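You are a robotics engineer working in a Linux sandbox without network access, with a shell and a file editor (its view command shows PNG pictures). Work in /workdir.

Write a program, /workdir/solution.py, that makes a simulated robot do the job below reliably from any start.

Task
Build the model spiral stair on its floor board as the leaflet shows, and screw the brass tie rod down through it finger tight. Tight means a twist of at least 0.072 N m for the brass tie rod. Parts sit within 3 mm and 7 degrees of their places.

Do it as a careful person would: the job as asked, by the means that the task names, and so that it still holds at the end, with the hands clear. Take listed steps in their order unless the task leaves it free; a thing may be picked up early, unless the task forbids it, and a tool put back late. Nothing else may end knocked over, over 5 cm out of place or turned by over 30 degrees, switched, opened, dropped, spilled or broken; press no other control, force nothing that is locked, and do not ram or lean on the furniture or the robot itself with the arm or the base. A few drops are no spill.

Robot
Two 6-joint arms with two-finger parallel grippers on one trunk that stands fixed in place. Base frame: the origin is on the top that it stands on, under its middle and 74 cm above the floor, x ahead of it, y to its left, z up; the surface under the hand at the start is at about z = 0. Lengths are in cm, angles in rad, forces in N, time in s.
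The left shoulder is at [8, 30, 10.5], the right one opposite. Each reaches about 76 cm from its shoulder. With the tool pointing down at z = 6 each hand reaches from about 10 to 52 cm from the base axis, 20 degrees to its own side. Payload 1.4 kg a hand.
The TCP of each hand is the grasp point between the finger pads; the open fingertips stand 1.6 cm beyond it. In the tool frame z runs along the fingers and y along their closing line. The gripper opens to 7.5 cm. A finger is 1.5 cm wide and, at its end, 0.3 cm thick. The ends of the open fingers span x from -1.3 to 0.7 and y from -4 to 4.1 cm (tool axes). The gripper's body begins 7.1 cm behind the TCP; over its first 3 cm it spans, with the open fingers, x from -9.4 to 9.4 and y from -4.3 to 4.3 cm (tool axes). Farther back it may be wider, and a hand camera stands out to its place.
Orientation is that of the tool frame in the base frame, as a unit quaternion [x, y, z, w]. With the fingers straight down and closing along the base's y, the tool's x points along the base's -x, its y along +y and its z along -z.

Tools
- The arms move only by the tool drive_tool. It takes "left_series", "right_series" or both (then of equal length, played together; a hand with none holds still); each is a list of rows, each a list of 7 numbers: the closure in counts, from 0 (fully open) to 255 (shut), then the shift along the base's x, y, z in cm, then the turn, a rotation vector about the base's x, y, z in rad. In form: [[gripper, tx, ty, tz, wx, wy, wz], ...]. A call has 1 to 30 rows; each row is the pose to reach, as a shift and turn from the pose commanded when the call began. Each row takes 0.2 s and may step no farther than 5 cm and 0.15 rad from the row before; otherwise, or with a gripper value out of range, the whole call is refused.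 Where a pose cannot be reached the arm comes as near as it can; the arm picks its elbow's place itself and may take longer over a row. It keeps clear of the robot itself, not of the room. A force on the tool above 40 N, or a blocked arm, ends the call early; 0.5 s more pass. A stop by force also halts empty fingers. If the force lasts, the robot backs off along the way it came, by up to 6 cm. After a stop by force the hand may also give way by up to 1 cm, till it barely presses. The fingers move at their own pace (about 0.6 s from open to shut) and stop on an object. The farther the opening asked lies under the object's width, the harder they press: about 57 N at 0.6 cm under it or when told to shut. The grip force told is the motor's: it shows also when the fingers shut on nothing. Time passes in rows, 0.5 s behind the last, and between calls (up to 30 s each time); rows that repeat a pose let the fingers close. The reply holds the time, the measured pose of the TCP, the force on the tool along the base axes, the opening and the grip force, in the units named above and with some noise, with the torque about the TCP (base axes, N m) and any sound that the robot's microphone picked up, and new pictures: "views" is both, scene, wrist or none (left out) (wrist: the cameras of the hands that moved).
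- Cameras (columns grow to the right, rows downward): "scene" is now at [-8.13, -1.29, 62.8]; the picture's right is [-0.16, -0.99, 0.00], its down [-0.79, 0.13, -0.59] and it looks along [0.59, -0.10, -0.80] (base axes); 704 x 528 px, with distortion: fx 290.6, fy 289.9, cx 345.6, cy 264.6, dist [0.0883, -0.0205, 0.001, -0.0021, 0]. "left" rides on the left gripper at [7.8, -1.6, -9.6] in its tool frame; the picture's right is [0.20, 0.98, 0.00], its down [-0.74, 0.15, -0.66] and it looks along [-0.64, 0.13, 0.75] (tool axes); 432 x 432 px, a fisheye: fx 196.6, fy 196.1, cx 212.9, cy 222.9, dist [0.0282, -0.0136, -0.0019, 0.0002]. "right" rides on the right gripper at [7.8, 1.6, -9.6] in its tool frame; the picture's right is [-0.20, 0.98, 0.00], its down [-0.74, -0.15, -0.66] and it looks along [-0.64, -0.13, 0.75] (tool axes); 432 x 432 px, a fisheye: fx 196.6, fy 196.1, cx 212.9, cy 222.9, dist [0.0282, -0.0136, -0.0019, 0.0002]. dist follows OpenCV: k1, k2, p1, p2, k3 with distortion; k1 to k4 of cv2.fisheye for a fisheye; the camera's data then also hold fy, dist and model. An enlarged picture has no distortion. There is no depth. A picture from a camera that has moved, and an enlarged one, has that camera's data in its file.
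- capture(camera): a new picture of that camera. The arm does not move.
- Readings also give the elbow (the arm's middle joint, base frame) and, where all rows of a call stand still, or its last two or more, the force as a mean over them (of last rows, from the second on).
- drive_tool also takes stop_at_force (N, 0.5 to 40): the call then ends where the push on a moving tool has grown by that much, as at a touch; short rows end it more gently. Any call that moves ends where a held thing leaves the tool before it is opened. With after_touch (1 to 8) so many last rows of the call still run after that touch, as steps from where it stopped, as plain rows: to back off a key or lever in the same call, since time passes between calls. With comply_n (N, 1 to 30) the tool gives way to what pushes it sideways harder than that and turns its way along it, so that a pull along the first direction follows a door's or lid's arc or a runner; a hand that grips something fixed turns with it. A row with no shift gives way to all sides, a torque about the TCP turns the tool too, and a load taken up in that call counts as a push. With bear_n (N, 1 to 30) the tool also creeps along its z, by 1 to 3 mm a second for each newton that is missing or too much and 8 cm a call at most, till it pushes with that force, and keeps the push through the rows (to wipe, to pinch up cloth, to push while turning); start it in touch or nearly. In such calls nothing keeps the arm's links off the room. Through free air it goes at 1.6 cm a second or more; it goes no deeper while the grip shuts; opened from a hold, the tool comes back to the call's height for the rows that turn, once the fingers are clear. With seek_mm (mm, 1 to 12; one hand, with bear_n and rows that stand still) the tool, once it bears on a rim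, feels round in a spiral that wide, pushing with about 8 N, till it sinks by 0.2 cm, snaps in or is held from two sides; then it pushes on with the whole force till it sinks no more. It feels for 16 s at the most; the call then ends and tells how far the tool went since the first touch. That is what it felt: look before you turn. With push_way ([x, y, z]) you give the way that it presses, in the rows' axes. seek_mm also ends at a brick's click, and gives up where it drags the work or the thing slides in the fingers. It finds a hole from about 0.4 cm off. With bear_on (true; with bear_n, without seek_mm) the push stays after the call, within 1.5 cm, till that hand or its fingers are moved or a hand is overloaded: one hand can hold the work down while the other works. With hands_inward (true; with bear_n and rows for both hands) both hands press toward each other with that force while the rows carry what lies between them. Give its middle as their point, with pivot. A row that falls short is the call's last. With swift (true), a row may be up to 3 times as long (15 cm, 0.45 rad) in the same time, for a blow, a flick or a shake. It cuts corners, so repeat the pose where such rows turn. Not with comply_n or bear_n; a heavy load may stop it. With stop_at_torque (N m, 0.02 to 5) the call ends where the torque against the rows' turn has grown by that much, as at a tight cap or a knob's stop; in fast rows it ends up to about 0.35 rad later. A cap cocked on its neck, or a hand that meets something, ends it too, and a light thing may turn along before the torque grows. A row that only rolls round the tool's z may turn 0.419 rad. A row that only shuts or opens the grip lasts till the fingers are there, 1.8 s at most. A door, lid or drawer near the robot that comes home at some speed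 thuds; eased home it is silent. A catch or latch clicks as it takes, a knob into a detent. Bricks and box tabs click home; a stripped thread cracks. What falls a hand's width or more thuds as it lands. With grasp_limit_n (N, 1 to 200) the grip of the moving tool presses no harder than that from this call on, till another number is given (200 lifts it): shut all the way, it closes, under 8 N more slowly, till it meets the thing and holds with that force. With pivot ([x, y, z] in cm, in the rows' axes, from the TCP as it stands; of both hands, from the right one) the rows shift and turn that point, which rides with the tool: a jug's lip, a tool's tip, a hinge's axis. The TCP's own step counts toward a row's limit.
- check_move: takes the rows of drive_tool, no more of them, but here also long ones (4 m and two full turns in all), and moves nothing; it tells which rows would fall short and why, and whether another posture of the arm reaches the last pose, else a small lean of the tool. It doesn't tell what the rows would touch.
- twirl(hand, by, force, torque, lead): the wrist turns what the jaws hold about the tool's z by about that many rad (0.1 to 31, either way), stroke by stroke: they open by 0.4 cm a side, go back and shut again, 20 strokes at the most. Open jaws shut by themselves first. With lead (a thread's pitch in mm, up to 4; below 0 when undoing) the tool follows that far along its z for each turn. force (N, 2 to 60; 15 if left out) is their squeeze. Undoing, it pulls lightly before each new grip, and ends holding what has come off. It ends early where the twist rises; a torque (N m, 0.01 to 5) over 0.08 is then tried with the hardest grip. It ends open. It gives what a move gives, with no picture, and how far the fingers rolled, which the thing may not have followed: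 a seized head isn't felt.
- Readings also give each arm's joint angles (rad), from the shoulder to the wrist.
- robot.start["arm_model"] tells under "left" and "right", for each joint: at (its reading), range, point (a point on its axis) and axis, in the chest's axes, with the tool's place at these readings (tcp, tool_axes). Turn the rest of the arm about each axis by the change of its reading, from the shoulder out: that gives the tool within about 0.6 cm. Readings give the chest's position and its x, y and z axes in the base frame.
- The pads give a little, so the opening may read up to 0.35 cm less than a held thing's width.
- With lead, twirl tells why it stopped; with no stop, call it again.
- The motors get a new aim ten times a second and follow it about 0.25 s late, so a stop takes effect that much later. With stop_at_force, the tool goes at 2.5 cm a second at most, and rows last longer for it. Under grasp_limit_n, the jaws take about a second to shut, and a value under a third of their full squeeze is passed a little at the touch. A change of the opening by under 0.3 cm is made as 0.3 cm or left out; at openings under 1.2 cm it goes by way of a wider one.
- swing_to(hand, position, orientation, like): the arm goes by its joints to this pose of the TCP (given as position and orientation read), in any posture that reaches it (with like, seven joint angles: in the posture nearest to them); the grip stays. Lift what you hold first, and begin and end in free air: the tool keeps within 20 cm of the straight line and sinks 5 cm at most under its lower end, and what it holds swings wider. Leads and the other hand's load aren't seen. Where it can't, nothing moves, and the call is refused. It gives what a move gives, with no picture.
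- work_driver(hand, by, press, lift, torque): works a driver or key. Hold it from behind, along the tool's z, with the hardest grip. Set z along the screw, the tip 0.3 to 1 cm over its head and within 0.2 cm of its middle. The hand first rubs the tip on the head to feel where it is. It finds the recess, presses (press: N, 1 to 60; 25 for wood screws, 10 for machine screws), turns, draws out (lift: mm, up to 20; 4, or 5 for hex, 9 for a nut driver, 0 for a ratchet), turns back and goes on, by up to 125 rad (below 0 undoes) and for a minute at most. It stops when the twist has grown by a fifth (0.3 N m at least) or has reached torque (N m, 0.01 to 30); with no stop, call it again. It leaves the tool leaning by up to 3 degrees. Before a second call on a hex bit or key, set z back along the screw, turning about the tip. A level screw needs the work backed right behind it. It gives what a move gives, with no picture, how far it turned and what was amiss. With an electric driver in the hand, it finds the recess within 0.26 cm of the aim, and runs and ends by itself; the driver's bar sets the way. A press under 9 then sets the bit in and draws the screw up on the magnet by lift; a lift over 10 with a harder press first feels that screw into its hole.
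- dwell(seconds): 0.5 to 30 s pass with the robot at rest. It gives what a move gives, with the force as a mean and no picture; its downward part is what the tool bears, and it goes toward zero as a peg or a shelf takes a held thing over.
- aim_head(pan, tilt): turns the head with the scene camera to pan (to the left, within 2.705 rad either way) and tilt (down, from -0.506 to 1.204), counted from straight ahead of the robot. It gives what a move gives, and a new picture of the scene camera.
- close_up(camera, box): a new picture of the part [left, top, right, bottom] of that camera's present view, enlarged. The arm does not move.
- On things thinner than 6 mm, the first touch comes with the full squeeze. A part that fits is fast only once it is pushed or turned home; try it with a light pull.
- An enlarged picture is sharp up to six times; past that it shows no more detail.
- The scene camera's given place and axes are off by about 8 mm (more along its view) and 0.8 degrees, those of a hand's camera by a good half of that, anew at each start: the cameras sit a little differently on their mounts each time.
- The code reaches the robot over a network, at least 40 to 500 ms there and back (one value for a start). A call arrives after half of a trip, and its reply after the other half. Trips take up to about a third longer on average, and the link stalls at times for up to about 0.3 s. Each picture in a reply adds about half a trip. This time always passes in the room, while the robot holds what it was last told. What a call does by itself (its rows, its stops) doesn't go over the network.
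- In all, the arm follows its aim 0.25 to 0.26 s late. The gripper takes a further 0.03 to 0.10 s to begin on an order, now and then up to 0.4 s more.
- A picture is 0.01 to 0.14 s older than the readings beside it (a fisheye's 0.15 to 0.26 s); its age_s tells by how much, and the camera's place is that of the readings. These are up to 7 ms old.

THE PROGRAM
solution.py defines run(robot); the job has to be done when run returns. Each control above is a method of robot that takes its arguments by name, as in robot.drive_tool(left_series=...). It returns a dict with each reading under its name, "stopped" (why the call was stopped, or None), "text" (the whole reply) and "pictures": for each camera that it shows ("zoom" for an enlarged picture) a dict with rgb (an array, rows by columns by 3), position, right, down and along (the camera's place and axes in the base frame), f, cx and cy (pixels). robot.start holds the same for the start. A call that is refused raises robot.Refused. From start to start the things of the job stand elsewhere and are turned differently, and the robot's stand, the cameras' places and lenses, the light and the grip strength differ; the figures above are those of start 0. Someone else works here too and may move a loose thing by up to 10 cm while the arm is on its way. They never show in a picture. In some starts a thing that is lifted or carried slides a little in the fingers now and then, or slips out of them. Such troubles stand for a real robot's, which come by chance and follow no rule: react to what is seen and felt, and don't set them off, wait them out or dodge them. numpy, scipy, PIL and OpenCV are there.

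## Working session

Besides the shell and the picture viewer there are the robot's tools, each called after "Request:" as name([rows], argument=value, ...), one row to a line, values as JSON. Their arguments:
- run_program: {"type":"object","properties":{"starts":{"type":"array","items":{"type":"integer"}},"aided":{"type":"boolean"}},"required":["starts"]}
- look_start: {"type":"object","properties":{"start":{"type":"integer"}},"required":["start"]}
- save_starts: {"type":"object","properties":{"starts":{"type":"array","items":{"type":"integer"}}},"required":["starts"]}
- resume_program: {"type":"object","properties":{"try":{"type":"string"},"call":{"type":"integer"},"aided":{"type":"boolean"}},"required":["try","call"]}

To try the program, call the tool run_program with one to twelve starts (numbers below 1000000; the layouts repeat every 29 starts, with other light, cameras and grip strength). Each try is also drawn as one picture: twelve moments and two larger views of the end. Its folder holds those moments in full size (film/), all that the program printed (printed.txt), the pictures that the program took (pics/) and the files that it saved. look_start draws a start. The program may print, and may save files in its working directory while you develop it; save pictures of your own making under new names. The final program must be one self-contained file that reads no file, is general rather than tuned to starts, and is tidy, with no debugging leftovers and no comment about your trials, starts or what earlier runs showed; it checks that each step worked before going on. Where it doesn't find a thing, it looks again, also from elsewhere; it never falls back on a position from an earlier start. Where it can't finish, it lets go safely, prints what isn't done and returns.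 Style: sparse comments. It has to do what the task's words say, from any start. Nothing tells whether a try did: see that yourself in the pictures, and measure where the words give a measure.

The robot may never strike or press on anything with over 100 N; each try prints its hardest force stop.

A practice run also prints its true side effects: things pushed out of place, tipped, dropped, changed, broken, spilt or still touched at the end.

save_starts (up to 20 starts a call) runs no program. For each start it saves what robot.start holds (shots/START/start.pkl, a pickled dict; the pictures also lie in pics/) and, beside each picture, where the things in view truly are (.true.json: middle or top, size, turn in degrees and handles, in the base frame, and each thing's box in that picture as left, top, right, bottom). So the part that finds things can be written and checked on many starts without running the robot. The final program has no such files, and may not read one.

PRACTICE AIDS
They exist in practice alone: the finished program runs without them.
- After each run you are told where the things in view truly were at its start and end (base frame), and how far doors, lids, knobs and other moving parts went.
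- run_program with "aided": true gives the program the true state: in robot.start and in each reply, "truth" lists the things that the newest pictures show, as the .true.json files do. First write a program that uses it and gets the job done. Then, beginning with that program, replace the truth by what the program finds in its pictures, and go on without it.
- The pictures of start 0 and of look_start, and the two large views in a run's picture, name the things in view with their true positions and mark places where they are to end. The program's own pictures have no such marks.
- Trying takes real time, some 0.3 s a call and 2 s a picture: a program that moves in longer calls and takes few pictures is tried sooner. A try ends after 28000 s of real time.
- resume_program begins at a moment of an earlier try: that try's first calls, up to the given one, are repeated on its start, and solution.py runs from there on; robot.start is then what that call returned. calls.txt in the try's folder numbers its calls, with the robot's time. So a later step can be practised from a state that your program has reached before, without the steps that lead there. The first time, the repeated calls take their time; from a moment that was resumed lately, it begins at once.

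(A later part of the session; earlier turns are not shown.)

Request:
run_program(starts=[19,20,21,22,23,24,25,26,27,28])

```text
start 19: the program ran to its end; ended at 1192 s after 747 calls; force stops 0; side effects: none; picture: runs/037_start19/film.png
truly, at the start (base frame, cm): stair floor board middle [33.1, 40.9, 3.2], turned -88.0 degrees; stair tread middle [34.8, 71.8, 3.3], turned -28.0 degrees; stair tread middle [14.6, 50.7, 3.3], turned 158.0 degrees; stair tread middle [32.1, 56.9, 3.3], turned -157.0 degrees; stair tread middle [46.9, 52.6, 3.3], turned -106.0 degrees; stair tread middle [17.9, 71.9, 3.3], turned 19.0 degrees; stair tread middle [18.0, 14.7, 3.3], turned -102.0 degrees; stair tread middle [44.4, 70.4, 3.3], turned 54.0 degrees; stair tread middle [26.0, 20.1, 3.3], turned 17.0 degrees; stair tread middle [4.2, 49.5, 3.3], turned -106.0 degrees; stair landing middle [40.3, 21.9, 3.4], turned -133.0 degrees; brass tie rod middle [25.4, 69.1, 9.6], turned 90.0 degrees; folded red doll t-shirt middle [34.5, -43.0, 3.0], turned -89.0 degrees; folded red doll t-shirt middle [35.3, -42.7, 1.0], turned -91.0 degrees; red doll t-shirt middle [35.8, -7.8, 2.0], its own corners (two of the hem, then the upper outer ends) [[31.4, -5.7, 0.1], [34.6, -6.1, 0.2], [29.6, -4.8, 0.3], [38.9, -13.2, 0.1]], the middle of its top edge [36.6, -0.9, 0.2], 28% lying open; leaflet middle [62.4, 44.0, 13.3], turned -90.0 degrees
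truly, at the end (base frame, cm): stair floor board middle [32.9, 40.9, 3.2], turned -88.0 degrees; stair tread middle [33.0, 38.3, 12.5], turned -89.0 degrees; stair tread middle [30.7, 39.5, 9.5], turned -148.0 degrees; stair tread middle [30.3, 40.8, 8.0], turned -178.0 degrees; stair tread middle [30.7, 42.1, 6.5], turned 152.0 degrees; stair tread middle [34.2, 38.7, 14.0], turned -59.0 degrees; stair tread middle [35.2, 42.2, 18.5], turned 29.0 degrees; stair tread middle [35.2, 39.6, 15.5], turned -29.0 degrees; stair tread middle [35.5, 40.9, 17.0], turned 0.0 degrees; stair tread middle [31.7, 38.6, 11.0], turned -118.0 degrees; stair landing middle [32.6, 44.1, 20.0], turned 59.0 degrees; brass tie rod middle [32.9, 40.9, 11.3], turned 42.0 degrees; folded red doll t-shirt middle [34.5, -43.0, 3.0], turned -89.0 degrees; folded red doll t-shirt middle [35.3, -42.7, 1.0], turned -91.0 degrees; brick panel pack middle [24.5, 85.0, 0.8], turned -10.0 degrees; fire log pack middle [35.0, 85.0, 0.9], turned -82.0 degrees
truly, parts that move: brown card box right front ear turns from 90 (shut) to 0 (open) degrees: -0 at the start, -0 to -0 on the way, -0 at the end; brown card box right lid wing turns from 90 (shut) to 0 (open) degrees: 0 at the start, 0 to 0 on the way, 0 at the end; brown card box right back ear turns from 90 (shut) to 0 (open) degrees: 0 at the start, 0 to 0 on the way, 0 at the end; brown card box right side turns from 90 (shut) to 0 (open) degrees: -0 at the start, -0 to -0 on the way, -0 at the end
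None
real 2243 cpu 88 stack 10 tight True []

start 20: the program ran to its end; ended at 1040 s after 716 calls; force stops 0; side effects: none; picture: runs/037_start20/film.png
truly, at the start (base frame, cm): stair floor board middle [16.2, 5.0, 3.2], turned 91.0 degrees; stair tread middle [29.6, 28.4, 3.3], turned 105.0 degrees; stair tread middle [29.2, 20.6, 3.3], turned -8.0 degrees; stair tread middle [20.7, 21.8, 3.3], turned 77.0 degrees; stair tread middle [28.2, -9.2, 3.3], turned -165.0 degrees; stair tread middle [39.5, 29.1, 3.3], turned 63.0 degrees; stair tread middle [15.4, -13.1, 3.3], turned -18.0 degrees; stair tread middle [34.7, 0.7, 3.3], turned -171.0 degrees; stair tread middle [27.8, -21.0, 3.3], turned -85.0 degrees; stair tread middle [32.9, 38.2, 3.3], turned -88.0 degrees; stair landing middle [43.2, -23.5, 3.4], turned -179.0 degrees; brass tie rod middle [20.4, 34.1, 9.6], turned 90.0 degrees; red doll t-shirt middle [30.8, -42.8, 2.0], its own corners (two of the hem, then the upper outer ends) [[26.4, -40.7, 0.1], [29.6, -41.1, 0.2], [24.6, -39.8, 0.3], [33.9, -48.2, 0.1]], the middle of its top edge [31.6, -35.9, 0.2], 28% lying open; leaflet middle [56.1, 9.9, 13.3], turned -89.0 degrees; fire log pack middle [30.0, 50.0, 0.9], turned -82.0 degrees; brick panel pack middle [19.5, 50.0, 0.8], turned -10.0 degrees
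truly, at the end (base frame, cm): stair floor board middle [16.2, 4.9, 3.2], turned 91.0 degrees; stair tread middle [13.9, 6.3, 15.5], turned 149.0 degrees; stair tread middle [18.7, 5.0, 8.0], turned 1.0 degrees; stair tread middle [13.6, 5.0, 17.0], turned 179.0 degrees; stair tread middle [13.9, 3.7, 18.5], turned -151.0 degrees; stair tread middle [16.1, 7.5, 12.5], turned 90.0 degrees; stair tread middle [18.4, 6.3, 9.5], turned 31.0 degrees; stair tread middle [17.4, 7.2, 11.0], turned 60.0 degrees; stair tread middle [18.4, 3.7, 6.5], turned -29.0 degrees; stair tread middle [14.9, 7.2, 14.0], turned 120.0 degrees; stair landing middle [16.5, 1.8, 20.0], turned -121.0 degrees; brass tie rod middle [16.2, 4.9, 11.3], turned -36.0 degrees; brick panel pack middle [19.5, 50.0, 0.8], turned -10.0 degrees; fire log pack middle [30.0, 50.0, 0.9], turned -82.0 degrees; brown card box right lid wing middle [27.5, 60.9, 0.2], turned to 0.0 degrees (shut 90.0, open 0.0); red doll t-shirt middle [30.8, -42.8, 2.0], its own corners (two of the hem, then the upper outer ends) [[26.4, -40.7, 0.1], [29.6, -41.1, 0.2], [24.6, -39.8, 0.3], [33.9, -48.2, 0.1]], the middle of its top edge [31.6, -35.9, 0.2], 28% lying open
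truly, parts that move: brown card box right back ear turns from 90 (shut) to 0 (open) degrees: 0 at the start, 0 to 0 on the way, 0 at the end; brown card box right lid wing turns from 90 (shut) to 0 (open) degrees: 0 at the start, 0 to 0 on the way, 0 at the end; brown card box right side turns from 90 (shut) to 0 (open) degrees: -0 at the start, -0 to -0 on the way, -0 at the end
None
real 1941 cpu 95 stack 10 tight True ['a tread is gone']

start 21: the program ran to its end; ended at 1223 s after 703 calls; force stops 0; side effects: none; picture: runs/037_start21/film.png
truly, at the start (base frame, cm): stair floor board middle [31.0, -8.0, 3.2], turned -89.0 degrees; stair tread middle [17.5, -20.2, 3.3], turned 74.0 degrees; stair tread middle [20.6, -31.3, 3.3], turned 155.0 degrees; stair tread middle [45.4, 8.2, 3.3], turned -21.0 degrees; stair tread middle [46.0, -2.1, 3.3], turned 16.0 degrees; stair tread middle [14.5, -4.7, 3.3], turned -78.0 degrees; stair tread middle [32.9, -27.4, 3.3], turned 159.0 degrees; stair tread middle [10.6, 4.5, 3.3], turned 157.0 degrees; stair tread middle [33.9, 11.3, 3.3], turned 0.0 degrees; stair tread middle [20.9, 6.4, 3.3], turned 30.0 degrees; stair landing middle [45.6, -36.6, 3.4], turned -156.0 degrees; brass tie rod middle [25.4, 19.1, 9.6], turned 90.0 degrees; fire log pack middle [35.0, 35.0, 0.9], turned -82.0 degrees; brick panel pack middle [24.5, 35.0, 0.8], turned -10.0 degrees; brown card box right lid wing middle [32.5, 45.9, 0.2], turned to 0.0 degrees (shut 90.0, open 0.0); brown card box right back ear middle [23.8, 44.8, 0.2], turned to 0.0 degrees (shut 90.0, open 0.0)
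truly, at the end (base frame, cm): stair floor board middle [30.9, -8.0, 3.2], turned -89.0 degrees; stair tread middle [33.2, -6.8, 18.5], turned 29.0 degrees; stair tread middle [28.7, -9.4, 9.5], turned -149.0 degrees; stair tread middle [33.2, -9.4, 15.5], turned -30.0 degrees; stair tread middle [28.7, -6.8, 6.5], turned 151.0 degrees; stair tread middle [31.0, -10.6, 12.5], turned -89.0 degrees; stair tread middle [29.7, -10.3, 11.0], turned -119.0 degrees; stair tread middle [28.3, -8.1, 8.0], turned -179.0 degrees; stair tread middle [32.3, -10.3, 14.0], turned -60.0 degrees; stair tread middle [33.6, -8.1, 17.0], turned 0.0 degrees; stair landing middle [30.7, -4.9, 20.0], turned 59.0 degrees; brass tie rod middle [30.9, -8.0, 11.3], turned 76.0 degrees; brown card box back wall middle [23.8, 55.0, 0.2], turned to -0.0 degrees (shut 90.0, open 0.0); brown card box middle [14.8, 55.0, 0.2], turned -90.0 degrees; brown card box right back ear middle [23.8, 44.8, 0.2], turned to 0.0 degrees (shut 90.0, open 0.0); brown card box lid middle [32.3, 55.0, 0.2], turned to -0.0 degrees (shut 90.0, open 0.0)
truly, parts that move: brown card box right lid wing turns from 90 (shut) to 0 (open) degrees: 0 at the start, 0 to 0 on the way, 0 at the end; brown card box right back ear turns from 90 (shut) to 0 (open) degrees: 0 at the start, 0 to 0 on the way, 0 at the end; brown card box back wall turns from 90 (shut) to 0 (open) degrees: -0 at the start, -0 to -0 on the way, -0 at the end; brown card box lid turns from 90 (shut) to 0 (open) degrees: -0 at the start, -0 to -0 on the way, -0 at the end
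None
real 2183 cpu 91 stack 10 tight True []

start 22: the program ran to its end; ended at 1020 s after 687 calls; force stops 0; side effects: none; picture: runs/037_start22/film.png
truly, at the start (base frame, cm): stair floor board middle [31.6, 10.7, 3.2], turned 72.0 degrees; stair tread middle [21.3, 29.7, 3.3], turned 51.0 degrees; stair tread middle [10.2, 4.5, 3.3], turned -113.0 degrees; stair tread middle [36.8, -4.7, 3.3], turned -6.0 degrees; stair tread middle [22.5, -7.8, 3.3], turned 138.0 degrees; stair tread middle [44.5, 32.0, 3.3], turned 167.0 degrees; stair tread middle [11.7, 16.4, 3.3], turned -142.0 degrees; stair tread middle [46.6, 26.0, 3.3], turned 174.0 degrees; stair tread middle [37.7, -13.8, 3.3], turned 170.0 degrees; stair tread middle [23.8, 46.8, 3.3], turned 176.0 degrees; stair landing middle [47.2, -14.3, 3.4], turned 169.0 degrees; brass tie rod middle [25.4, 39.1, 9.6], turned 90.0 degrees; red doll t-shirt middle [35.8, -37.8, 2.0], its own corners (two of the hem, then the upper outer ends) [[31.4, -35.7, 0.1], [34.6, -36.1, 0.2], [29.6, -34.8, 0.3], [38.9, -43.2, 0.1]], the middle of its top edge [36.6, -30.9, 0.2], 28% lying open; leaflet middle [62.5, 14.2, 13.3], turned -89.0 degrees; fire log pack middle [35.0, 55.0, 0.9], turned -82.0 degrees; brick panel pack middle [24.5, 55.0, 0.8], turned -10.0 degrees
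truly, at the end (base frame, cm): stair floor board middle [31.6, 10.7, 3.2], turned 72.0 degrees; stair tread middle [34.1, 9.9, 8.0], turned -18.0 degrees; stair tread middle [33.5, 12.5, 11.0], turned 42.0 degrees; stair tread middle [34.2, 11.3, 9.5], turned 12.0 degrees; stair tread middle [32.4, 13.2, 12.5], turned 72.0 degrees; stair tread middle [29.2, 11.6, 17.0], turned 161.0 degrees; stair tread middle [33.4, 8.8, 6.5], turned -48.0 degrees; stair tread middle [29.9, 12.7, 15.5], turned 132.0 degrees; stair tread middle [29.1, 10.3, 18.5], turned -169.0 degrees; stair tread middle [31.1, 13.3, 14.0], turned 102.0 degrees; stair landing middle [30.9, 7.6, 20.0], turned -139.0 degrees; brass tie rod middle [31.6, 10.7, 11.3], turned -34.0 degrees; brick panel pack middle [24.5, 55.0, 0.8], turned -10.0 degrees; fire log pack middle [35.0, 55.0, 0.9], turned -82.0 degrees; brown card box right back ear middle [23.8, 64.8, 0.2], turned to 0.0 degrees (shut 90.0, open 0.0); brown card box right side middle [14.8, 64.8, 0.2], turned to -0.0 degrees (shut 90.0, open 0.0)
truly, parts that move: brown card box right back ear turns from 90 (shut) to 0 (open) degrees: 0 at the start, 0 to 0 on the way, 0 at the end; brown card box right side turns from 90 (shut) to 0 (open) degrees: -0 at the start, -0 to -0 on the way, -0 at the end; brown card box right lid wing turns from 90 (shut) to 0 (open) degrees: 0 at the start, 0 to 0 on the way, 0 at the end
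None
real 1874 cpu 99 stack 10 tight True []

start 23: the program ran to its end; ended at 595 s after 497 calls; force stops 0; side effects: none; picture: runs/037_start23/film.png
truly, at the start (base frame, cm): stair floor board middle [32.8, -7.5, 3.2], turned -90.0 degrees; stair tread middle [8.5, 13.6, 3.3], turned 160.0 degrees; stair tread middle [17.3, -19.7, 3.3], turned 18.0 degrees; stair tread middle [26.3, 8.7, 3.3], turned -40.0 degrees; stair tread middle [24.3, -29.8, 3.3], turned -2.0 degrees; stair tread middle [44.1, 9.5, 3.3], turned 160.0 degrees; stair tread middle [29.7, -23.4, 3.3], turned 22.0 degrees; stair tread middle [47.4, -4.2, 3.3], turned -104.0 degrees; stair tread middle [47.2, -13.9, 3.3], turned 90.0 degrees; stair tread middle [13.8, -7.0, 3.3], turned -116.0 degrees; stair landing middle [47.2, -39.0, 3.4], turned -123.0 degrees; brass tie rod middle [25.4, 19.1, 9.6], turned 90.0 degrees; fire log pack middle [35.0, 35.0, 0.9], turned -82.0 degrees; brick panel pack middle [24.5, 35.0, 0.8], turned -10.0 degrees; brown card box right lid wing middle [32.5, 45.9, 0.2], turned to 0.0 degrees (shut 90.0, open 0.0); brown card box right back ear middle [23.8, 44.8, 0.2], turned to 0.0 degrees (shut 90.0, open 0.0)
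truly, at the end (base frame, cm): stair floor board middle [32.8, -7.5, 3.2], turned -90.0 degrees; stair tread middle [30.5, -6.2, 6.5], turned 150.0 degrees; stair tread middle [32.7, -10.0, 12.5], turned -90.0 degrees; stair tread middle [31.4, -9.7, 11.0], turned -120.0 degrees; stair tread middle [24.3, -29.8, 3.3], turned -2.0 degrees; stair tread middle [30.2, -7.5, 8.0], turned 180.0 degrees; stair tread middle [29.7, -23.4, 3.3], turned 22.0 degrees; stair tread middle [34.1, -9.7, 14.0], turned -60.0 degrees; stair tread middle [47.2, -13.9, 3.3], turned 90.0 degrees; stair tread middle [30.5, -8.8, 9.5], turned -150.0 degrees; stair landing middle [47.2, -39.0, 3.4], turned -123.0 degrees; brass tie rod middle [25.3, 19.2, 9.6], turned 90.0 degrees; brown card box back wall middle [23.8, 55.0, 0.2], turned to -0.0 degrees (shut 90.0, open 0.0); brown card box right back ear middle [23.8, 44.8, 0.2], turned to 0.0 degrees (shut 90.0, open 0.0); brown card box middle [14.8, 55.0, 0.2], turned -90.0 degrees; brown card box lid middle [32.3, 55.0, 0.2], turned to -0.0 degrees (shut 90.0, open 0.0)
truly, parts that move: brown card box right lid wing turns from 90 (shut) to 0 (open) degrees: 0 at the start, 0 to 0 on the way, 0 at the end; brown card box right back ear turns from 90 (shut) to 0 (open) degrees: 0 at the start, 0 to 0 on the way, 0 at the end; brown card box back wall turns from 90 (shut) to 0 (open) degrees: -0 at the start, -0 to -0 on the way, -0 at the end; brown card box lid turns from 90 (shut) to 0 (open) degrees: -0 at the start, -0 to -0 on the way, -0 at the end; brown card box right front ear turns from 90 (shut) to 0 (open) degrees: -0 at the start, -0 to -0 on the way, -0 at the end; brown card box right side turns from 90 (shut) to 0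 (open) degrees: -0 at the start, -0 to -0 on the way, -0 at the end
ERR KeyboardInterrupt()
real 751 cpu 88 stack 6 tight False ['stopped in row 9 (left hand): the held thing left ', 'the grasp missed', 'a tread is gone', 'a tread is gone', 'a tread is gone', 'a tread is gone', 'a tread is gone', 'a tread is gone', 'a tread is gone']

start 24: the program ran to its end; ended at 1368 s after 672 calls; force stops 0; side effects: none; picture: runs/037_start24/film.png
truly, at the start (base frame, cm): stair floor board middle [15.8, -4.7, 3.2], turned -179.0 degrees; stair tread middle [26.0, 26.5, 3.3], turned 155.0 degrees; stair tread middle [36.0, -25.2, 3.3], turned -75.0 degrees; stair tread middle [35.4, 23.0, 3.3], turned 88.0 degrees; stair tread middle [35.0, -15.7, 3.3], turned -97.0 degrees; stair tread middle [36.8, 11.5, 3.3], turned -99.0 degrees; stair tread middle [46.1, -11.0, 3.3], turned -113.0 degrees; stair tread middle [43.7, 9.8, 3.3], turned -112.0 degrees; stair tread middle [28.1, -26.9, 3.3], turned 20.0 degrees; stair tread middle [23.8, 9.3, 3.3], turned 25.0 degrees; stair landing middle [36.3, -3.2, 3.4], turned 75.0 degrees; brass tie rod middle [25.4, 19.1, 9.6], turned 90.0 degrees; fire log pack middle [35.0, 35.0, 0.9], turned -82.0 degrees; brick panel pack middle [24.5, 35.0, 0.8], turned -10.0 degrees; brown card box right lid wing middle [32.5, 45.9, 0.2], turned to 0.0 degrees (shut 90.0, open 0.0); brown card box right back ear middle [23.8, 44.8, 0.2], turned to 0.0 degrees (shut 90.0, open 0.0)
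truly, at the end (base frame, cm): stair floor board middle [15.9, -4.6, 3.2], turned -180.0 degrees; stair tread middle [17.2, -2.3, 6.5], turned 60.0 degrees; stair tread middle [15.9, -7.2, 17.0], turned -91.0 degrees; stair tread middle [14.6, -2.3, 9.5], turned 120.0 degrees; stair tread middle [14.6, -6.8, 15.5], turned -121.0 degrees; stair tread middle [13.7, -3.3, 11.0], turned 150.0 degrees; stair tread middle [13.3, -4.6, 12.5], turned -180.0 degrees; stair tread middle [13.7, -5.9, 14.0], turned -150.0 degrees; stair tread middle [15.9, -2.0, 8.0], turned 90.0 degrees; stair tread middle [17.2, -6.9, 18.5], turned -61.0 degrees; stair landing middle [19.1, -4.3, 20.0], turned -31.0 degrees; brass tie rod middle [15.9, -4.6, 11.3], turned 40.0 degrees; brown card box back wall middle [23.8, 55.0, 0.2], turned to -0.0 degrees (shut 90.0, open 0.0); brown card box right back ear middle [23.8, 44.8, 0.2], turned to 0.0 degrees (shut 90.0, open 0.0); brown card box middle [14.8, 55.0, 0.2], turned -90.0 degrees; brown card box lid middle [32.3, 55.0, 0.2], turned to -0.0 degrees (shut 90.0, open 0.0)
truly, parts that move: brown card box right lid wing turns from 90 (shut) to 0 (open) degrees: 0 at the start, 0 to 0 on the way, 0 at the end; brown card box right back ear turns from 90 (shut) to 0 (open) degrees: 0 at the start, 0 to 0 on the way, 0 at the end; brown card box back wall turns from 90 (shut) to 0 (open) degrees: -0 at the start, -0 to -0 on the way, -0 at the end; brown card box lid turns from 90 (shut) to 0 (open) degrees: -0 at the start, -0 to -0 on the way, -0 at the end
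None
real 2257 cpu 85 stack 10 tight True []

start 25: the program ran to its end; ended at 1074 s after 685 calls; force stops 0; side effects: none; picture: runs/037_start25/film.png
truly, at the start (base frame, cm): stair floor board middle [18.3, -6.3, 3.2], turned 163.0 degrees; stair tread middle [16.4, 23.9, 3.3], turned -148.0 degrees; stair tread middle [37.4, -10.1, 3.3], turned 141.0 degrees; stair tread middle [30.5, 11.2, 3.3], turned 13.0 degrees; stair tread middle [38.3, -34.2, 3.3], turned -27.0 degrees; stair tread middle [47.3, 0.9, 3.3], turned -85.0 degrees; stair tread middle [22.5, -31.7, 3.3], turned -73.0 degrees; stair tread middle [37.6, 2.1, 3.3], turned -129.0 degrees; stair tread middle [49.4, -14.1, 3.3], turned -76.0 degrees; stair tread middle [33.4, 23.7, 3.3], turned 153.0 degrees; stair landing middle [50.3, -28.7, 3.4], turned -92.0 degrees; brass tie rod middle [25.4, 19.1, 9.6], turned 90.0 degrees; fire log pack middle [35.0, 35.0, 0.9], turned -82.0 degrees; brick panel pack middle [24.5, 35.0, 0.8], turned -10.0 degrees; brown card box right lid wing middle [32.5, 45.9, 0.2], turned to 0.0 degrees (shut 90.0, open 0.0); brown card box right back ear middle [23.8, 44.8, 0.2], turned to 0.0 degrees (shut 90.0, open 0.0)
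truly, at the end (base frame, cm): stair floor board middle [18.3, -6.3, 3.2], turned 164.0 degrees; stair tread middle [16.5, -4.4, 11.0], turned 134.0 degrees; stair tread middle [15.8, -6.9, 14.0], turned -166.0 degrees; stair tread middle [18.9, -8.8, 18.5], turned -78.0 degrees; stair tread middle [19.1, -3.8, 8.0], turned 74.0 degrees; stair tread middle [17.6, -8.7, 17.0], turned -107.0 degrees; stair tread middle [20.2, -4.5, 6.5], turned 44.0 degrees; stair tread middle [15.9, -5.6, 12.5], turned 164.0 degrees; stair tread middle [16.5, -8.0, 15.5], turned -137.0 degrees; stair tread middle [17.7, -3.8, 9.5], turned 104.0 degrees; stair landing middle [21.5, -6.9, 20.0], turned -47.0 degrees; brass tie rod middle [18.3, -6.3, 11.3], turned 55.0 degrees; brown card box back wall middle [23.8, 55.0, 0.2], turned to -0.0 degrees (shut 90.0, open 0.0); brown card box middle [14.8, 55.0, 0.2], turned -90.0 degrees; brown card box right back ear middle [23.8, 44.8, 0.2], turned to 0.0 degrees (shut 90.0, open 0.0); brown card box lid middle [32.3, 55.0, 0.2], turned to -0.0 degrees (shut 90.0, open 0.0)
truly, parts that move: brown card box right lid wing turns from 90 (shut) to 0 (open) degrees: 0 at the start, 0 to 0 on the way, 0 at the end; brown card box right back ear turns from 90 (shut) to 0 (open) degrees: 0 at the start, 0 to 0 on the way, 0 at the end; brown card box back wall turns from 90 (shut) to 0 (open) degrees: -0 at the start, -0 to -0 on the way, -0 at the end; brown card box lid turns from 90 (shut) to 0 (open) degrees: -0 at the start, -0 to -0 on the way, -0 at the end; brown card box right side turns from 90 (shut) to 0 (open) degrees: -0 at the start, -0 to -0 on the way, -0 at the end
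None
real 1946 cpu 74 stack 10 tight True []

start 26: the program ran to its end; ended at 654 s after 523 calls; force stops 0; side effects: stair tread4 is still touched; picture: runs/037_start26/film.png
truly, at the start (base frame, cm): stair floor board middle [32.5, 22.2, 3.2], turned -88.0 degrees; stair tread middle [47.8, 48.1, 3.3], turned 130.0 degrees; stair tread middle [11.8, 13.4, 3.3], turned 157.0 degrees; stair tread middle [24.4, 35.1, 3.3], turned 173.0 degrees; stair tread middle [15.6, 37.1, 3.3], turned 99.0 degrees; stair tread middle [47.4, 19.6, 3.3], turned -141.0 degrees; stair tread middle [36.5, 40.9, 3.3], turned -55.0 degrees; stair tread middle [13.4, 48.1, 3.3], turned -34.0 degrees; stair tread middle [23.5, 5.6, 3.3], turned -53.0 degrees; stair tread middle [15.3, 56.8, 3.3], turned -156.0 degrees; stair landing middle [40.9, 4.9, 3.4], turned 3.0 degrees; brass tie rod middle [25.4, 49.1, 9.6], turned 90.0 degrees; red doll t-shirt middle [35.8, -27.8, 2.0], its own corners (two of the hem, then the upper outer ends) [[31.4, -25.7, 0.1], [34.6, -26.1, 0.2], [29.6, -24.8, 0.3], [38.9, -33.2, 0.1]], the middle of its top edge [36.6, -20.9, 0.2], 28% lying open; brick panel pack middle [24.5, 65.0, 0.8], turned -10.0 degrees; brown card box right side middle [14.8, 74.8, 0.2], turned to -0.0 degrees (shut 90.0, open 0.0); brown card box right back ear middle [23.8, 74.8, 0.2], turned to 0.0 degrees (shut 90.0, open 0.0)
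truly, at the end (base frame, cm): stair floor board middle [32.5, 22.2, 3.2], turned -88.0 degrees; stair tread middle [20.5, 6.5, 1.2], turned -144.0 degrees; stair tread middle [29.7, 23.3, 6.3], turned 151.0 degrees; stair tread middle [26.3, 17.2, 3.2], turned -48.0 degrees; stair tread middle [21.9, 57.1, 26.8], turned 90.0 degrees; stair tread middle [26.3, 15.5, 3.4], turned -30.0 degrees; stair tread middle [25.9, 14.4, 4.6], turned -16.0 degrees; stair tread middle [12.9, 16.6, 3.3], turned 172.0 degrees; stair tread middle [26.9, 10.3, 4.0], turned -37.0 degrees; stair tread middle [27.2, 18.9, 3.2], turned 153.0 degrees; stair landing middle [40.9, 4.9, 3.4], turned 3.0 degrees; brass tie rod middle [25.4, 49.1, 9.6], turned 90.0 degrees; brick panel pack middle [24.5, 65.0, 0.8], turned -10.0 degrees; folded red doll t-shirt middle [34.5, -63.0, 3.0], turned -89.0 degrees; folded red doll t-shirt middle [35.3, -62.7, 1.0], turned -91.0 degrees; fire log pack middle [35.0, 65.0, 0.9], turned -82.0 degrees
truly, parts that move: brown card box right side turns from 90 (shut) to 0 (open) degrees: -0 at the start, -0 to -0 on the way, -0 at the end; brown card box right back ear turns from 90 (shut) to 0 (open) degrees: 0 at the start, 0 to 0 on the way, 0 at the end; brown card box right front ear turns from 90 (shut) to 0 (open) degrees: -0 at the start, -0 to -0 on the way, -0 at the end; brown card box lid turns from 90 (shut) to 0 (open) degrees: -0 at the start, -0 to -0 on the way, -0 at the end; brown card box right lid wing turns from 90 (shut) to 0 (open) degrees: 0 at the start, 0 to 0 on the way, 0 at the end
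ERR KeyboardInterrupt()
real 876 cpu 112 stack 8 tight False ['the floor board is not to be seen', 'the stair is not to be seen as it should stand', 'the stair is not to be seen as it should stand', 'the stair is not to be seen as it should stand', 'the stair is not to be seen as it should stand', 'the stair is not to be seen as it should stand', 'the stair is not to be seen as it should stand', 'the stair is not to be seen as it should stand', 'the stair is not to be seen as it should stand']

start 27: the program ran to its end; ended at 1007 s after 688 calls; force stops 0; side effects: none; picture: runs/037_start27/film.png
truly, at the start (base frame, cm): stair floor board middle [32.5, -8.5, 3.2], turned -81.0 degrees; stair tread middle [12.6, 2.9, 3.3], turned 179.0 degrees; stair tread middle [16.1, -8.1, 3.3], turned 116.0 degrees; stair tread middle [33.2, 28.0, 3.3], turned -9.0 degrees; stair tread middle [30.0, -25.9, 3.3], turned -169.0 degrees; stair tread middle [38.7, 17.8, 3.3], turned -27.0 degrees; stair tread middle [14.6, -17.6, 3.3], turned 108.0 degrees; stair tread middle [41.7, 8.8, 3.3], turned 96.0 degrees; stair tread middle [38.4, -29.0, 3.3], turned 75.0 degrees; stair tread middle [20.2, 9.8, 3.3], turned 157.0 degrees; stair landing middle [50.1, -25.4, 3.4], turned -95.0 degrees; brass tie rod middle [25.4, 19.1, 9.6], turned 90.0 degrees; fire log pack middle [35.0, 35.0, 0.9], turned -82.0 degrees; brick panel pack middle [24.5, 35.0, 0.8], turned -10.0 degrees; brown card box right lid wing middle [32.5, 45.9, 0.2], turned to 0.0 degrees (shut 90.0, open 0.0); brown card box right back ear middle [23.8, 44.8, 0.2], turned to 0.0 degrees (shut 90.0, open 0.0)
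truly, at the end (base frame, cm): stair floor board middle [32.4, -8.4, 3.2], turned -81.0 degrees; stair tread middle [31.4, -10.9, 11.0], turned -111.0 degrees; stair tread middle [35.0, -8.1, 17.0], turned 8.0 degrees; stair tread middle [34.0, -10.4, 14.0], turned -52.0 degrees; stair tread middle [32.8, -11.0, 12.5], turned -81.0 degrees; stair tread middle [34.8, -9.4, 15.5], turned -22.0 degrees; stair tread middle [30.4, -10.1, 9.5], turned -141.0 degrees; stair tread middle [34.5, -6.8, 18.5], turned 37.0 degrees; stair tread middle [29.8, -8.8, 8.0], turned -171.0 degrees; stair tread middle [30.0, -7.5, 6.5], turned 159.0 degrees; stair landing middle [31.7, -5.3, 20.0], turned 67.0 degrees; brass tie rod middle [32.4, -8.4, 11.3], turned 101.0 degrees; brown card box back wall middle [23.8, 55.0, 0.2], turned to -0.0 degrees (shut 90.0, open 0.0); brown card box middle [14.8, 55.0, 0.2], turned -90.0 degrees; brown card box right back ear middle [23.8, 44.8, 0.2], turned to 0.0 degrees (shut 90.0, open 0.0); brown card box lid middle [32.3, 55.0, 0.2], turned to -0.0 degrees (shut 90.0, open 0.0)
truly, parts that move: brown card box right lid wing turns from 90 (shut) to 0 (open) degrees: 0 at the start, 0 to 0 on the way, 0 at the end; brown card box right back ear turns from 90 (shut) to 0 (open) degrees: 0 at the start, 0 to 0 on the way, 0 at the end; brown card box back wall turns from 90 (shut) to 0 (open) degrees: -0 at the start, -0 to -0 on the way, -0 at the end; brown card box lid turns from 90 (shut) to 0 (open) degrees: -0 at the start, -0 to -0 on the way, -0 at the end
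None
real 1918 cpu 97 stack 10 tight True []

start 28: the program ran to its end; ended at 1211 s after 750 calls; force stops 0; side effects: none; picture: runs/037_start28/film.png
truly, at the start (base frame, cm): stair floor board middle [33.1, -7.2, 3.2], turned -86.0 degrees; stair tread middle [15.3, 0.1, 3.3], turned 159.0 degrees; stair tread middle [21.6, -27.2, 3.3], turned -149.0 degrees; stair tread middle [6.8, 12.1, 3.3], turned 106.0 degrees; stair tread middle [16.6, -12.7, 3.3], turned 123.0 degrees; stair tread middle [30.6, 8.8, 3.3], turned -7.0 degrees; stair tread middle [33.1, -22.7, 3.3], turned -93.0 degrees; stair tread middle [48.2, 2.0, 3.3], turned -61.0 degrees; stair tread middle [31.7, -34.0, 3.3], turned 9.0 degrees; stair tread middle [43.2, 13.2, 3.3], turned -8.0 degrees; stair landing middle [45.4, -25.6, 3.4], turned -20.0 degrees; brass tie rod middle [25.4, 19.1, 9.6], turned 90.0 degrees; fire log pack middle [35.0, 35.0, 0.9], turned -82.0 degrees; brick panel pack middle [24.5, 35.0, 0.8], turned -10.0 degrees; brown card box right lid wing middle [32.5, 45.9, 0.2], turned to 0.0 degrees (shut 90.0, open 0.0); brown card box right back ear middle [23.8, 44.8, 0.2], turned to 0.0 degrees (shut 90.0, open 0.0)
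truly, at the end (base frame, cm): stair floor board middle [33.0, -7.3, 3.2], turned -85.0 degrees; stair tread middle [30.5, -7.6, 8.0], turned -175.0 degrees; stair tread middle [30.7, -6.2, 6.5], turned 155.0 degrees; stair tread middle [35.6, -7.1, 17.0], turned 5.0 degrees; stair tread middle [30.9, -8.8, 9.5], turned -145.0 degrees; stair tread middle [35.1, -5.8, 18.5], turned 36.0 degrees; stair tread middle [31.9, -9.7, 11.0], turned -115.0 degrees; stair tread middle [33.3, -9.9, 12.5], turned -85.0 degrees; stair tread middle [35.4, -8.4, 15.5], turned -25.0 degrees; stair tread middle [34.5, -9.4, 14.0], turned -55.0 degrees; stair landing middle [32.3, -4.2, 20.0], turned 67.0 degrees; brass tie rod middle [33.0, -7.3, 11.3], turned 65.0 degrees; brown card box back wall middle [23.8, 55.0, 0.2], turned to -0.0 degrees (shut 90.0, open 0.0); brown card box middle [14.8, 55.0, 0.2], turned -90.0 degrees; brown card box right back ear middle [23.8, 44.8, 0.2], turned to 0.0 degrees (shut 90.0, open 0.0); brown card box lid middle [32.3, 55.0, 0.2], turned to -0.0 degrees (shut 90.0, open 0.0)
truly, parts that move: brown card box right lid wing turns from 90 (shut) to 0 (open) degrees: 0 at the start, 0 to 0 on the way, 0 at the end; brown card box right back ear turns from 90 (shut) to 0 (open) degrees: 0 at the start, 0 to 0 on the way, 0 at the end; brown card box back wall turns from 90 (shut) to 0 (open) degrees: -0 at the start, -0 to -0 on the way, -0 at the end; brown card box lid turns from 90 (shut) to 0 (open) degrees: -0 at the start, -0 to -0 on the way, -0 at the end
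None
real 2339 cpu 93 stack 10 tight True []
```

```bash
cd /workdir && ls runs | tail -15 && wc -l src/*.py && grep -n "SETBACK\|BARRED\|CHOSE\|SEATED\|STOPPED" runs/037_start23/log.txt | cut -c1-260 | tail -60
```

```text
036_start36
036_start41
036_start43
036_start45
036_start46
037_start19
037_start20
037_start21
037_start22
037_start23
037_start24
037_start25
037_start26
037_start27
037_start28
   111 src/a_geom.py
   262 src/b_vis.py
   118 src/c_models.py
   162 src/c_search.py
   347 src/d_arm.py
   206 src/e_plan.py
   378 src/f_1world.py
   152 src/f_2moves.py
   328 src/f_3stack.py
   261 src/f_4rod.py
   122 src/f_5screw.py
    87 src/f_6job.py
    71 src/x_exp10.py
    68 src/x_exp11.py
    34 src/x_exp12.py
    26 src/x_exp13.py
    25 src/x_exp14.py
    30 src/x_exp15.py
    20 src/x_exp16.py
    20 src/x_exp17.py
    80 src/x_exp4.py
    21 src/x_exp5.py
    15 src/x_exp6.py
    40 src/x_exp7.py
    25 src/x_exp8.py
    27 src/x_exp9.py
     5 src/x_full.py
    91 src/z_dbg.py
  3132 total
52:[23 19s] CHOSE left tread [ 45.42   8.47   0.   160.86   0.     0.  ] grasp yaw 180.0 tilt 0.42 [ 0.69 -0.    1.97] False
69:[37 46s] STOPPED stopped in row 9 (left hand): the held thing left the tool; the commanded pose is now the measured one
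70:[38 47s] SETBACK stopped in row 9 (left hand): the held thing left the tool; the commanded pose is now the measured one send:857 < follow:893 < line:915 < pick:1887 < step:2064 < advance:2461 < proceed:2492 < work:2512
116:[52 55s] CHOSE left tread [  9.75  12.25   0.   161.17   0.     0.  ] grasp yaw 180.0 tilt 0.42 [ 0.69 -0.    1.97] False
154:[89 102s] SEATED 0 0.464
157:[91 107s] CHOSE left tread [ 41.35  11.19   0.   141.13   0.     0.  ] grasp yaw 168.0 tilt 0.42 [ 0.67 -0.14  1.97] False
211:[135 159s] SEATED 1 0.008
214:[136 161s] CHOSE right tread [  13.9    -4.97    0.   -115.39    0.      0.  ] grasp yaw 168.0 tilt 0.42 [ 0.67 -0.14  1.97] False
256:[176 210s] SEATED 2 -0.138
259:[177 213s] CHOSE left tread [ 23.23  10.11   0.   -39.36   0.     0.  ] grasp yaw 36.0 tilt 0.42 [-0.56 -0.4   1.97] False
297:[215 259s] SEATED 3 -0.211
300:[216 262s] CHOSE right tread [ 13.92 -20.81   0.    17.96   0.     0.  ] grasp yaw 96.0 tilt 0.28 [ 0.05 -0.46  2.25] False
333:[250 311s] SEATED 4 -0.835
336:[251 313s] CHOSE right tread [  47.05   -1.86    0.   -103.66    0.      0.  ] grasp yaw 108.0 tilt 0.42 [ 0.21 -0.65  2.22] False
364:[265 333s] SETBACK the grasp missed pick:1883 < step:2064 < advance:2461 < proceed:2492 < work:2512
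494:[342 418s] CHOSE left tread [  46.19   -2.53    0.   -136.5     0.      0.  ] grasp yaw 36.0 tilt 0.56 [-0.74 -0.54  1.92] False
547:[382 462s] SEATED 5 0.008
550:[383 465s] CHOSE right tread [ 20.9  -29.96   0.    -1.89   0.     0.  ] grasp yaw 60.0 tilt 0.42 [-0.34 -0.6   2.22] False
563:[389 478s] SETBACK a tread is gone pick:1854 < step:2064 < advance:2461 < proceed:2492 < work:2512
599:[403 488s] CHOSE right tread [ 20.92 -29.98   0.    -1.85   0.     0.  ] grasp yaw 60.0 tilt 0.42 [-0.34 -0.6   2.22] False
610:[407 498s] SETBACK a tread is gone pick:1854 < step:2064 < advance:2461 < proceed:2492 < work:2512
646:[421 507s] CHOSE right tread [ 20.92 -29.98   0.    -1.84   0.     0.  ] grasp yaw 60.0 tilt 0.42 [-0.34 -0.6   2.22] False
657:[425 517s] SETBACK a tread is gone pick:1854 < step:2064 < advance:2461 < proceed:2492 < work:2512
692:[439 526s] CHOSE right tread [ 20.92 -29.98   0.    -1.88   0.     0.  ] grasp yaw 60.0 tilt 0.42 [-0.34 -0.6   2.22] False
704:[443 536s] SETBACK a tread is gone pick:1854 < step:2064 < advance:2461 < proceed:2492 < work:2512
738:[457 546s] CHOSE right tread [ 20.92 -29.98   0.    -1.86   0.     0.  ] grasp yaw 60.0 tilt 0.42 [-0.34 -0.6   2.22] False
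750:[461 556s] SETBACK a tread is gone pick:1854 < step:2064 < advance:2461 < proceed:2492 < work:2512
785:[475 565s] CHOSE right tread [ 20.92 -29.98   0.    -1.85   0.     0.  ] grasp yaw 60.0 tilt 0.42 [-0.34 -0.6   2.22] False
796:[479 575s] SETBACK a tread is gone pick:1854 < step:2064 < advance:2461 < proceed:2492 < work:2512
832:[493 584s] CHOSE right tread [ 20.92 -29.98   0.    -1.84   0.     0.  ] grasp yaw 60.0 tilt 0.42 [-0.34 -0.6   2.22] False
842:[497 594s] SETBACK a tread is gone pick:1854 < step:2064 < advance:2461 < proceed:2492 < work:2512
```

```bash
cd /workdir && grep -n "SETBACK\|BARRED\|CHOSE\|SEATED\|STOPPED" runs/037_start26/log.txt | cut -c1-260 | tail -40; ls runs/037_start26 | head -30; ls runs/037_start26/film
```

```text
290:[238 306s] SEATED 4 -0.561
293:[239 309s] CHOSE left tread [15.97 33.45  0.   97.88  0.    0.  ] grasp yaw 12.0 tilt 0.28 [-0.45 -0.1   2.  ] False
299:[243 318s] BARRED check:882 < pick:1859 < step:2064 < advance:2461 < proceed:2492
302:[243 318s] CHOSE left tread [ 21.68   6.55   0.   -53.92   0.     0.  ] grasp yaw 36.0 tilt 0.42 [-0.56 -0.4   1.97] False
334:[276 360s] SEATED 5 -0.165
337:[277 364s] CHOSE left tread [ 11.65  49.12   0.   -33.66   0.     0.  ] grasp yaw 36.0 tilt 0.42 [-0.56 -0.4   1.97] False
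370:[310 401s] SEATED 6 0.505
373:[311 404s] CHOSE left tread [15.97 33.45  0.   97.88  0.    0.  ] grasp yaw -0.0 tilt 0.42 [-0.69 -0.    1.97] False
376:[312 404s] BARRED check:882 < go:1612 < move:1623 < pick:1851 < step:2064 < advance:2461 < proceed:2492
379:[312 404s] CHOSE left tread [15.97 33.45  0.   97.88  0.    0.  ] grasp yaw -0.0 tilt 0.28 [-0.46 -0.    2.  ] False
382:[313 404s] BARRED check:882 < go:1612 < move:1623 < pick:1851 < step:2064 < advance:2461 < proceed:2492
385:[313 404s] CHOSE left tread [15.97 33.45  0.   97.88  0.    0.  ] grasp yaw -12.0 tilt 0.42 [-0.67  0.14  1.97] False
388:[314 404s] BARRED check:882 < go:1612 < move:1623 < pick:1851 < step:2064 < advance:2461 < proceed:2492
391:[314 404s] CHOSE left tread [15.97 33.45  0.   97.88  0.    0.  ] grasp yaw -12.0 tilt 0.28 [-0.45  0.1   2.  ] False
394:[315 404s] BARRED check:882 < go:1612 < move:1623 < pick:1851 < step:2064 < advance:2461 < proceed:2492
397:[315 404s] CHOSE left tread [15.97 33.45  0.   97.88  0.    0.  ] grasp yaw -48.0 tilt 0.28 [-0.31  0.34  2.25] False
400:[316 404s] BARRED check:882 < go:1612 < move:1623 < pick:1851 < step:2064 < advance:2461 < proceed:2492
403:[316 404s] CHOSE left tread [15.97 33.45  0.   97.88  0.    0.  ] grasp yaw -24.0 tilt 0.28 [-0.42  0.19  2.  ] False
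406:[317 404s] BARRED check:882 < go:1612 < move:1623 < pick:1851 < step:2064 < advance:2461 < proceed:2492
409:[317 404s] CHOSE left tread [15.97 33.45  0.   97.88  0.    0.  ] grasp yaw -36.0 tilt 0.28 [-0.37  0.27  2.  ] False
412:[318 404s] BARRED check:882 < go:1612 < move:1623 < pick:1851 < step:2064 < advance:2461 < proceed:2492
415:[318 404s] CHOSE left tread [15.97 33.45  0.   97.88  0.    0.  ] grasp yaw -24.0 tilt 0.42 [-0.63  0.28  1.97] False
418:[319 404s] BARRED check:882 < go:1612 < move:1623 < pick:1851 < step:2064 < advance:2461 < proceed:2492
421:[319 404s] CHOSE left tread [15.97 33.45  0.   97.88  0.    0.  ] grasp yaw -144.0 tilt 0.28 [-0.35 -0.25  1.85] False
438:[333 430s] CHOSE left tread [15.97 33.45  0.   97.88  0.    0.  ] grasp yaw -24.0 tilt 0.56 [-0.83  0.37  1.92] False
441:[334 430s] BARRED check:882 < go:1612 < move:1623 < pick:1851 < step:2064 < advance:2461 < proceed:2492
444:[334 430s] CHOSE left tread [ 49.53  44.67   0.   129.95   0.     0.  ] grasp yaw -60.0 tilt 0.42 [-0.34  0.6   2.22] False
505:[383 492s] SEATED 7 -0.501
508:[384 495s] CHOSE left tread [15.97 33.45  0.   97.88  0.    0.  ] grasp yaw -168.0 tilt 0.42 [-0.6  -0.13  1.91] False
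527:[402 524s] CHOSE left tread [15.97 33.45  0.   97.88  0.    0.  ] grasp yaw -144.0 tilt 0.0 [-0.   -0.    1.95] [40.01 42.16  0.   51.14  0.    0.  ]
553:[428 570s] CHOSE left tread [40.01 42.16  0.   51.14  0.    0.  ] grasp yaw -36.0 tilt 0.42 [-0.56  0.4   1.97] False
622:[449 598s] SETBACK the floor board is not to be seen seek:1696 < seek_stair:1700 < fit_stair:1714 < sight:1941 < place:2019 < advance:2471 < proceed:2492 < work:2512
633:[460 616s] SETBACK the stair is not to be seen as it should stand look_elsewhere:1736 < survey:1724 < work:2511
643:[469 621s] SETBACK the stair is not to be seen as it should stand look_elsewhere:1736 < survey:1724 < work:2511
653:[478 627s] SETBACK the stair is not to be seen as it should stand look_elsewhere:1736 < survey:1724 < work:2511
663:[487 632s] SETBACK the stair is not to be seen as it should stand look_elsewhere:1736 < survey:1724 < work:2511
673:[496 637s] SETBACK the stair is not to be seen as it should stand look_elsewhere:1736 < survey:1724 < work:2511
683:[505 643s] SETBACK the stair is not to be seen as it should stand look_elsewhere:1736 < survey:1724 < work:2511
693:[514 648s] SETBACK the stair is not to be seen as it should stand look_elsewhere:1736 < survey:1724 < work:2511
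703:[523 654s] SETBACK the stair is not to be seen as it should stand look_elsewhere:1736 < survey:1724 < work:2511
calls.txt
d0015_find.jpg
d0016_level.jpg
d0017_find.jpg
d0026_stair.jpg
d0030_glance.jpg
d0033_glance.jpg
d0037_near.jpg
d0043_held.jpg
d0047_sight.jpg
d0052_sight.jpg
d0056_sight.jpg
d0059_sight.jpg
d0064_glance.jpg
d0068_near.jpg
d0074_held.jpg
d0076_held.jpg
d0080_held.jpg
d0085_glance.jpg
d0088_glance.jpg
d0092_near.jpg
d0097_held.jpg
d0099_held.jpg
d0103_held.jpg
d0108_glance.jpg
d0111_glance.jpg
d0115_near.jpg
d0120_held.jpg
d0124_sight.jpg
d0130_sight.jpg
00_0s.png
01_45s.png
02_90s.png
03_132s.png
04_213s.png
05_335s.png
06_516s.png
07_616s.png
08_627s.png
09_632s.png
10_643s.png
11_654s.png
```

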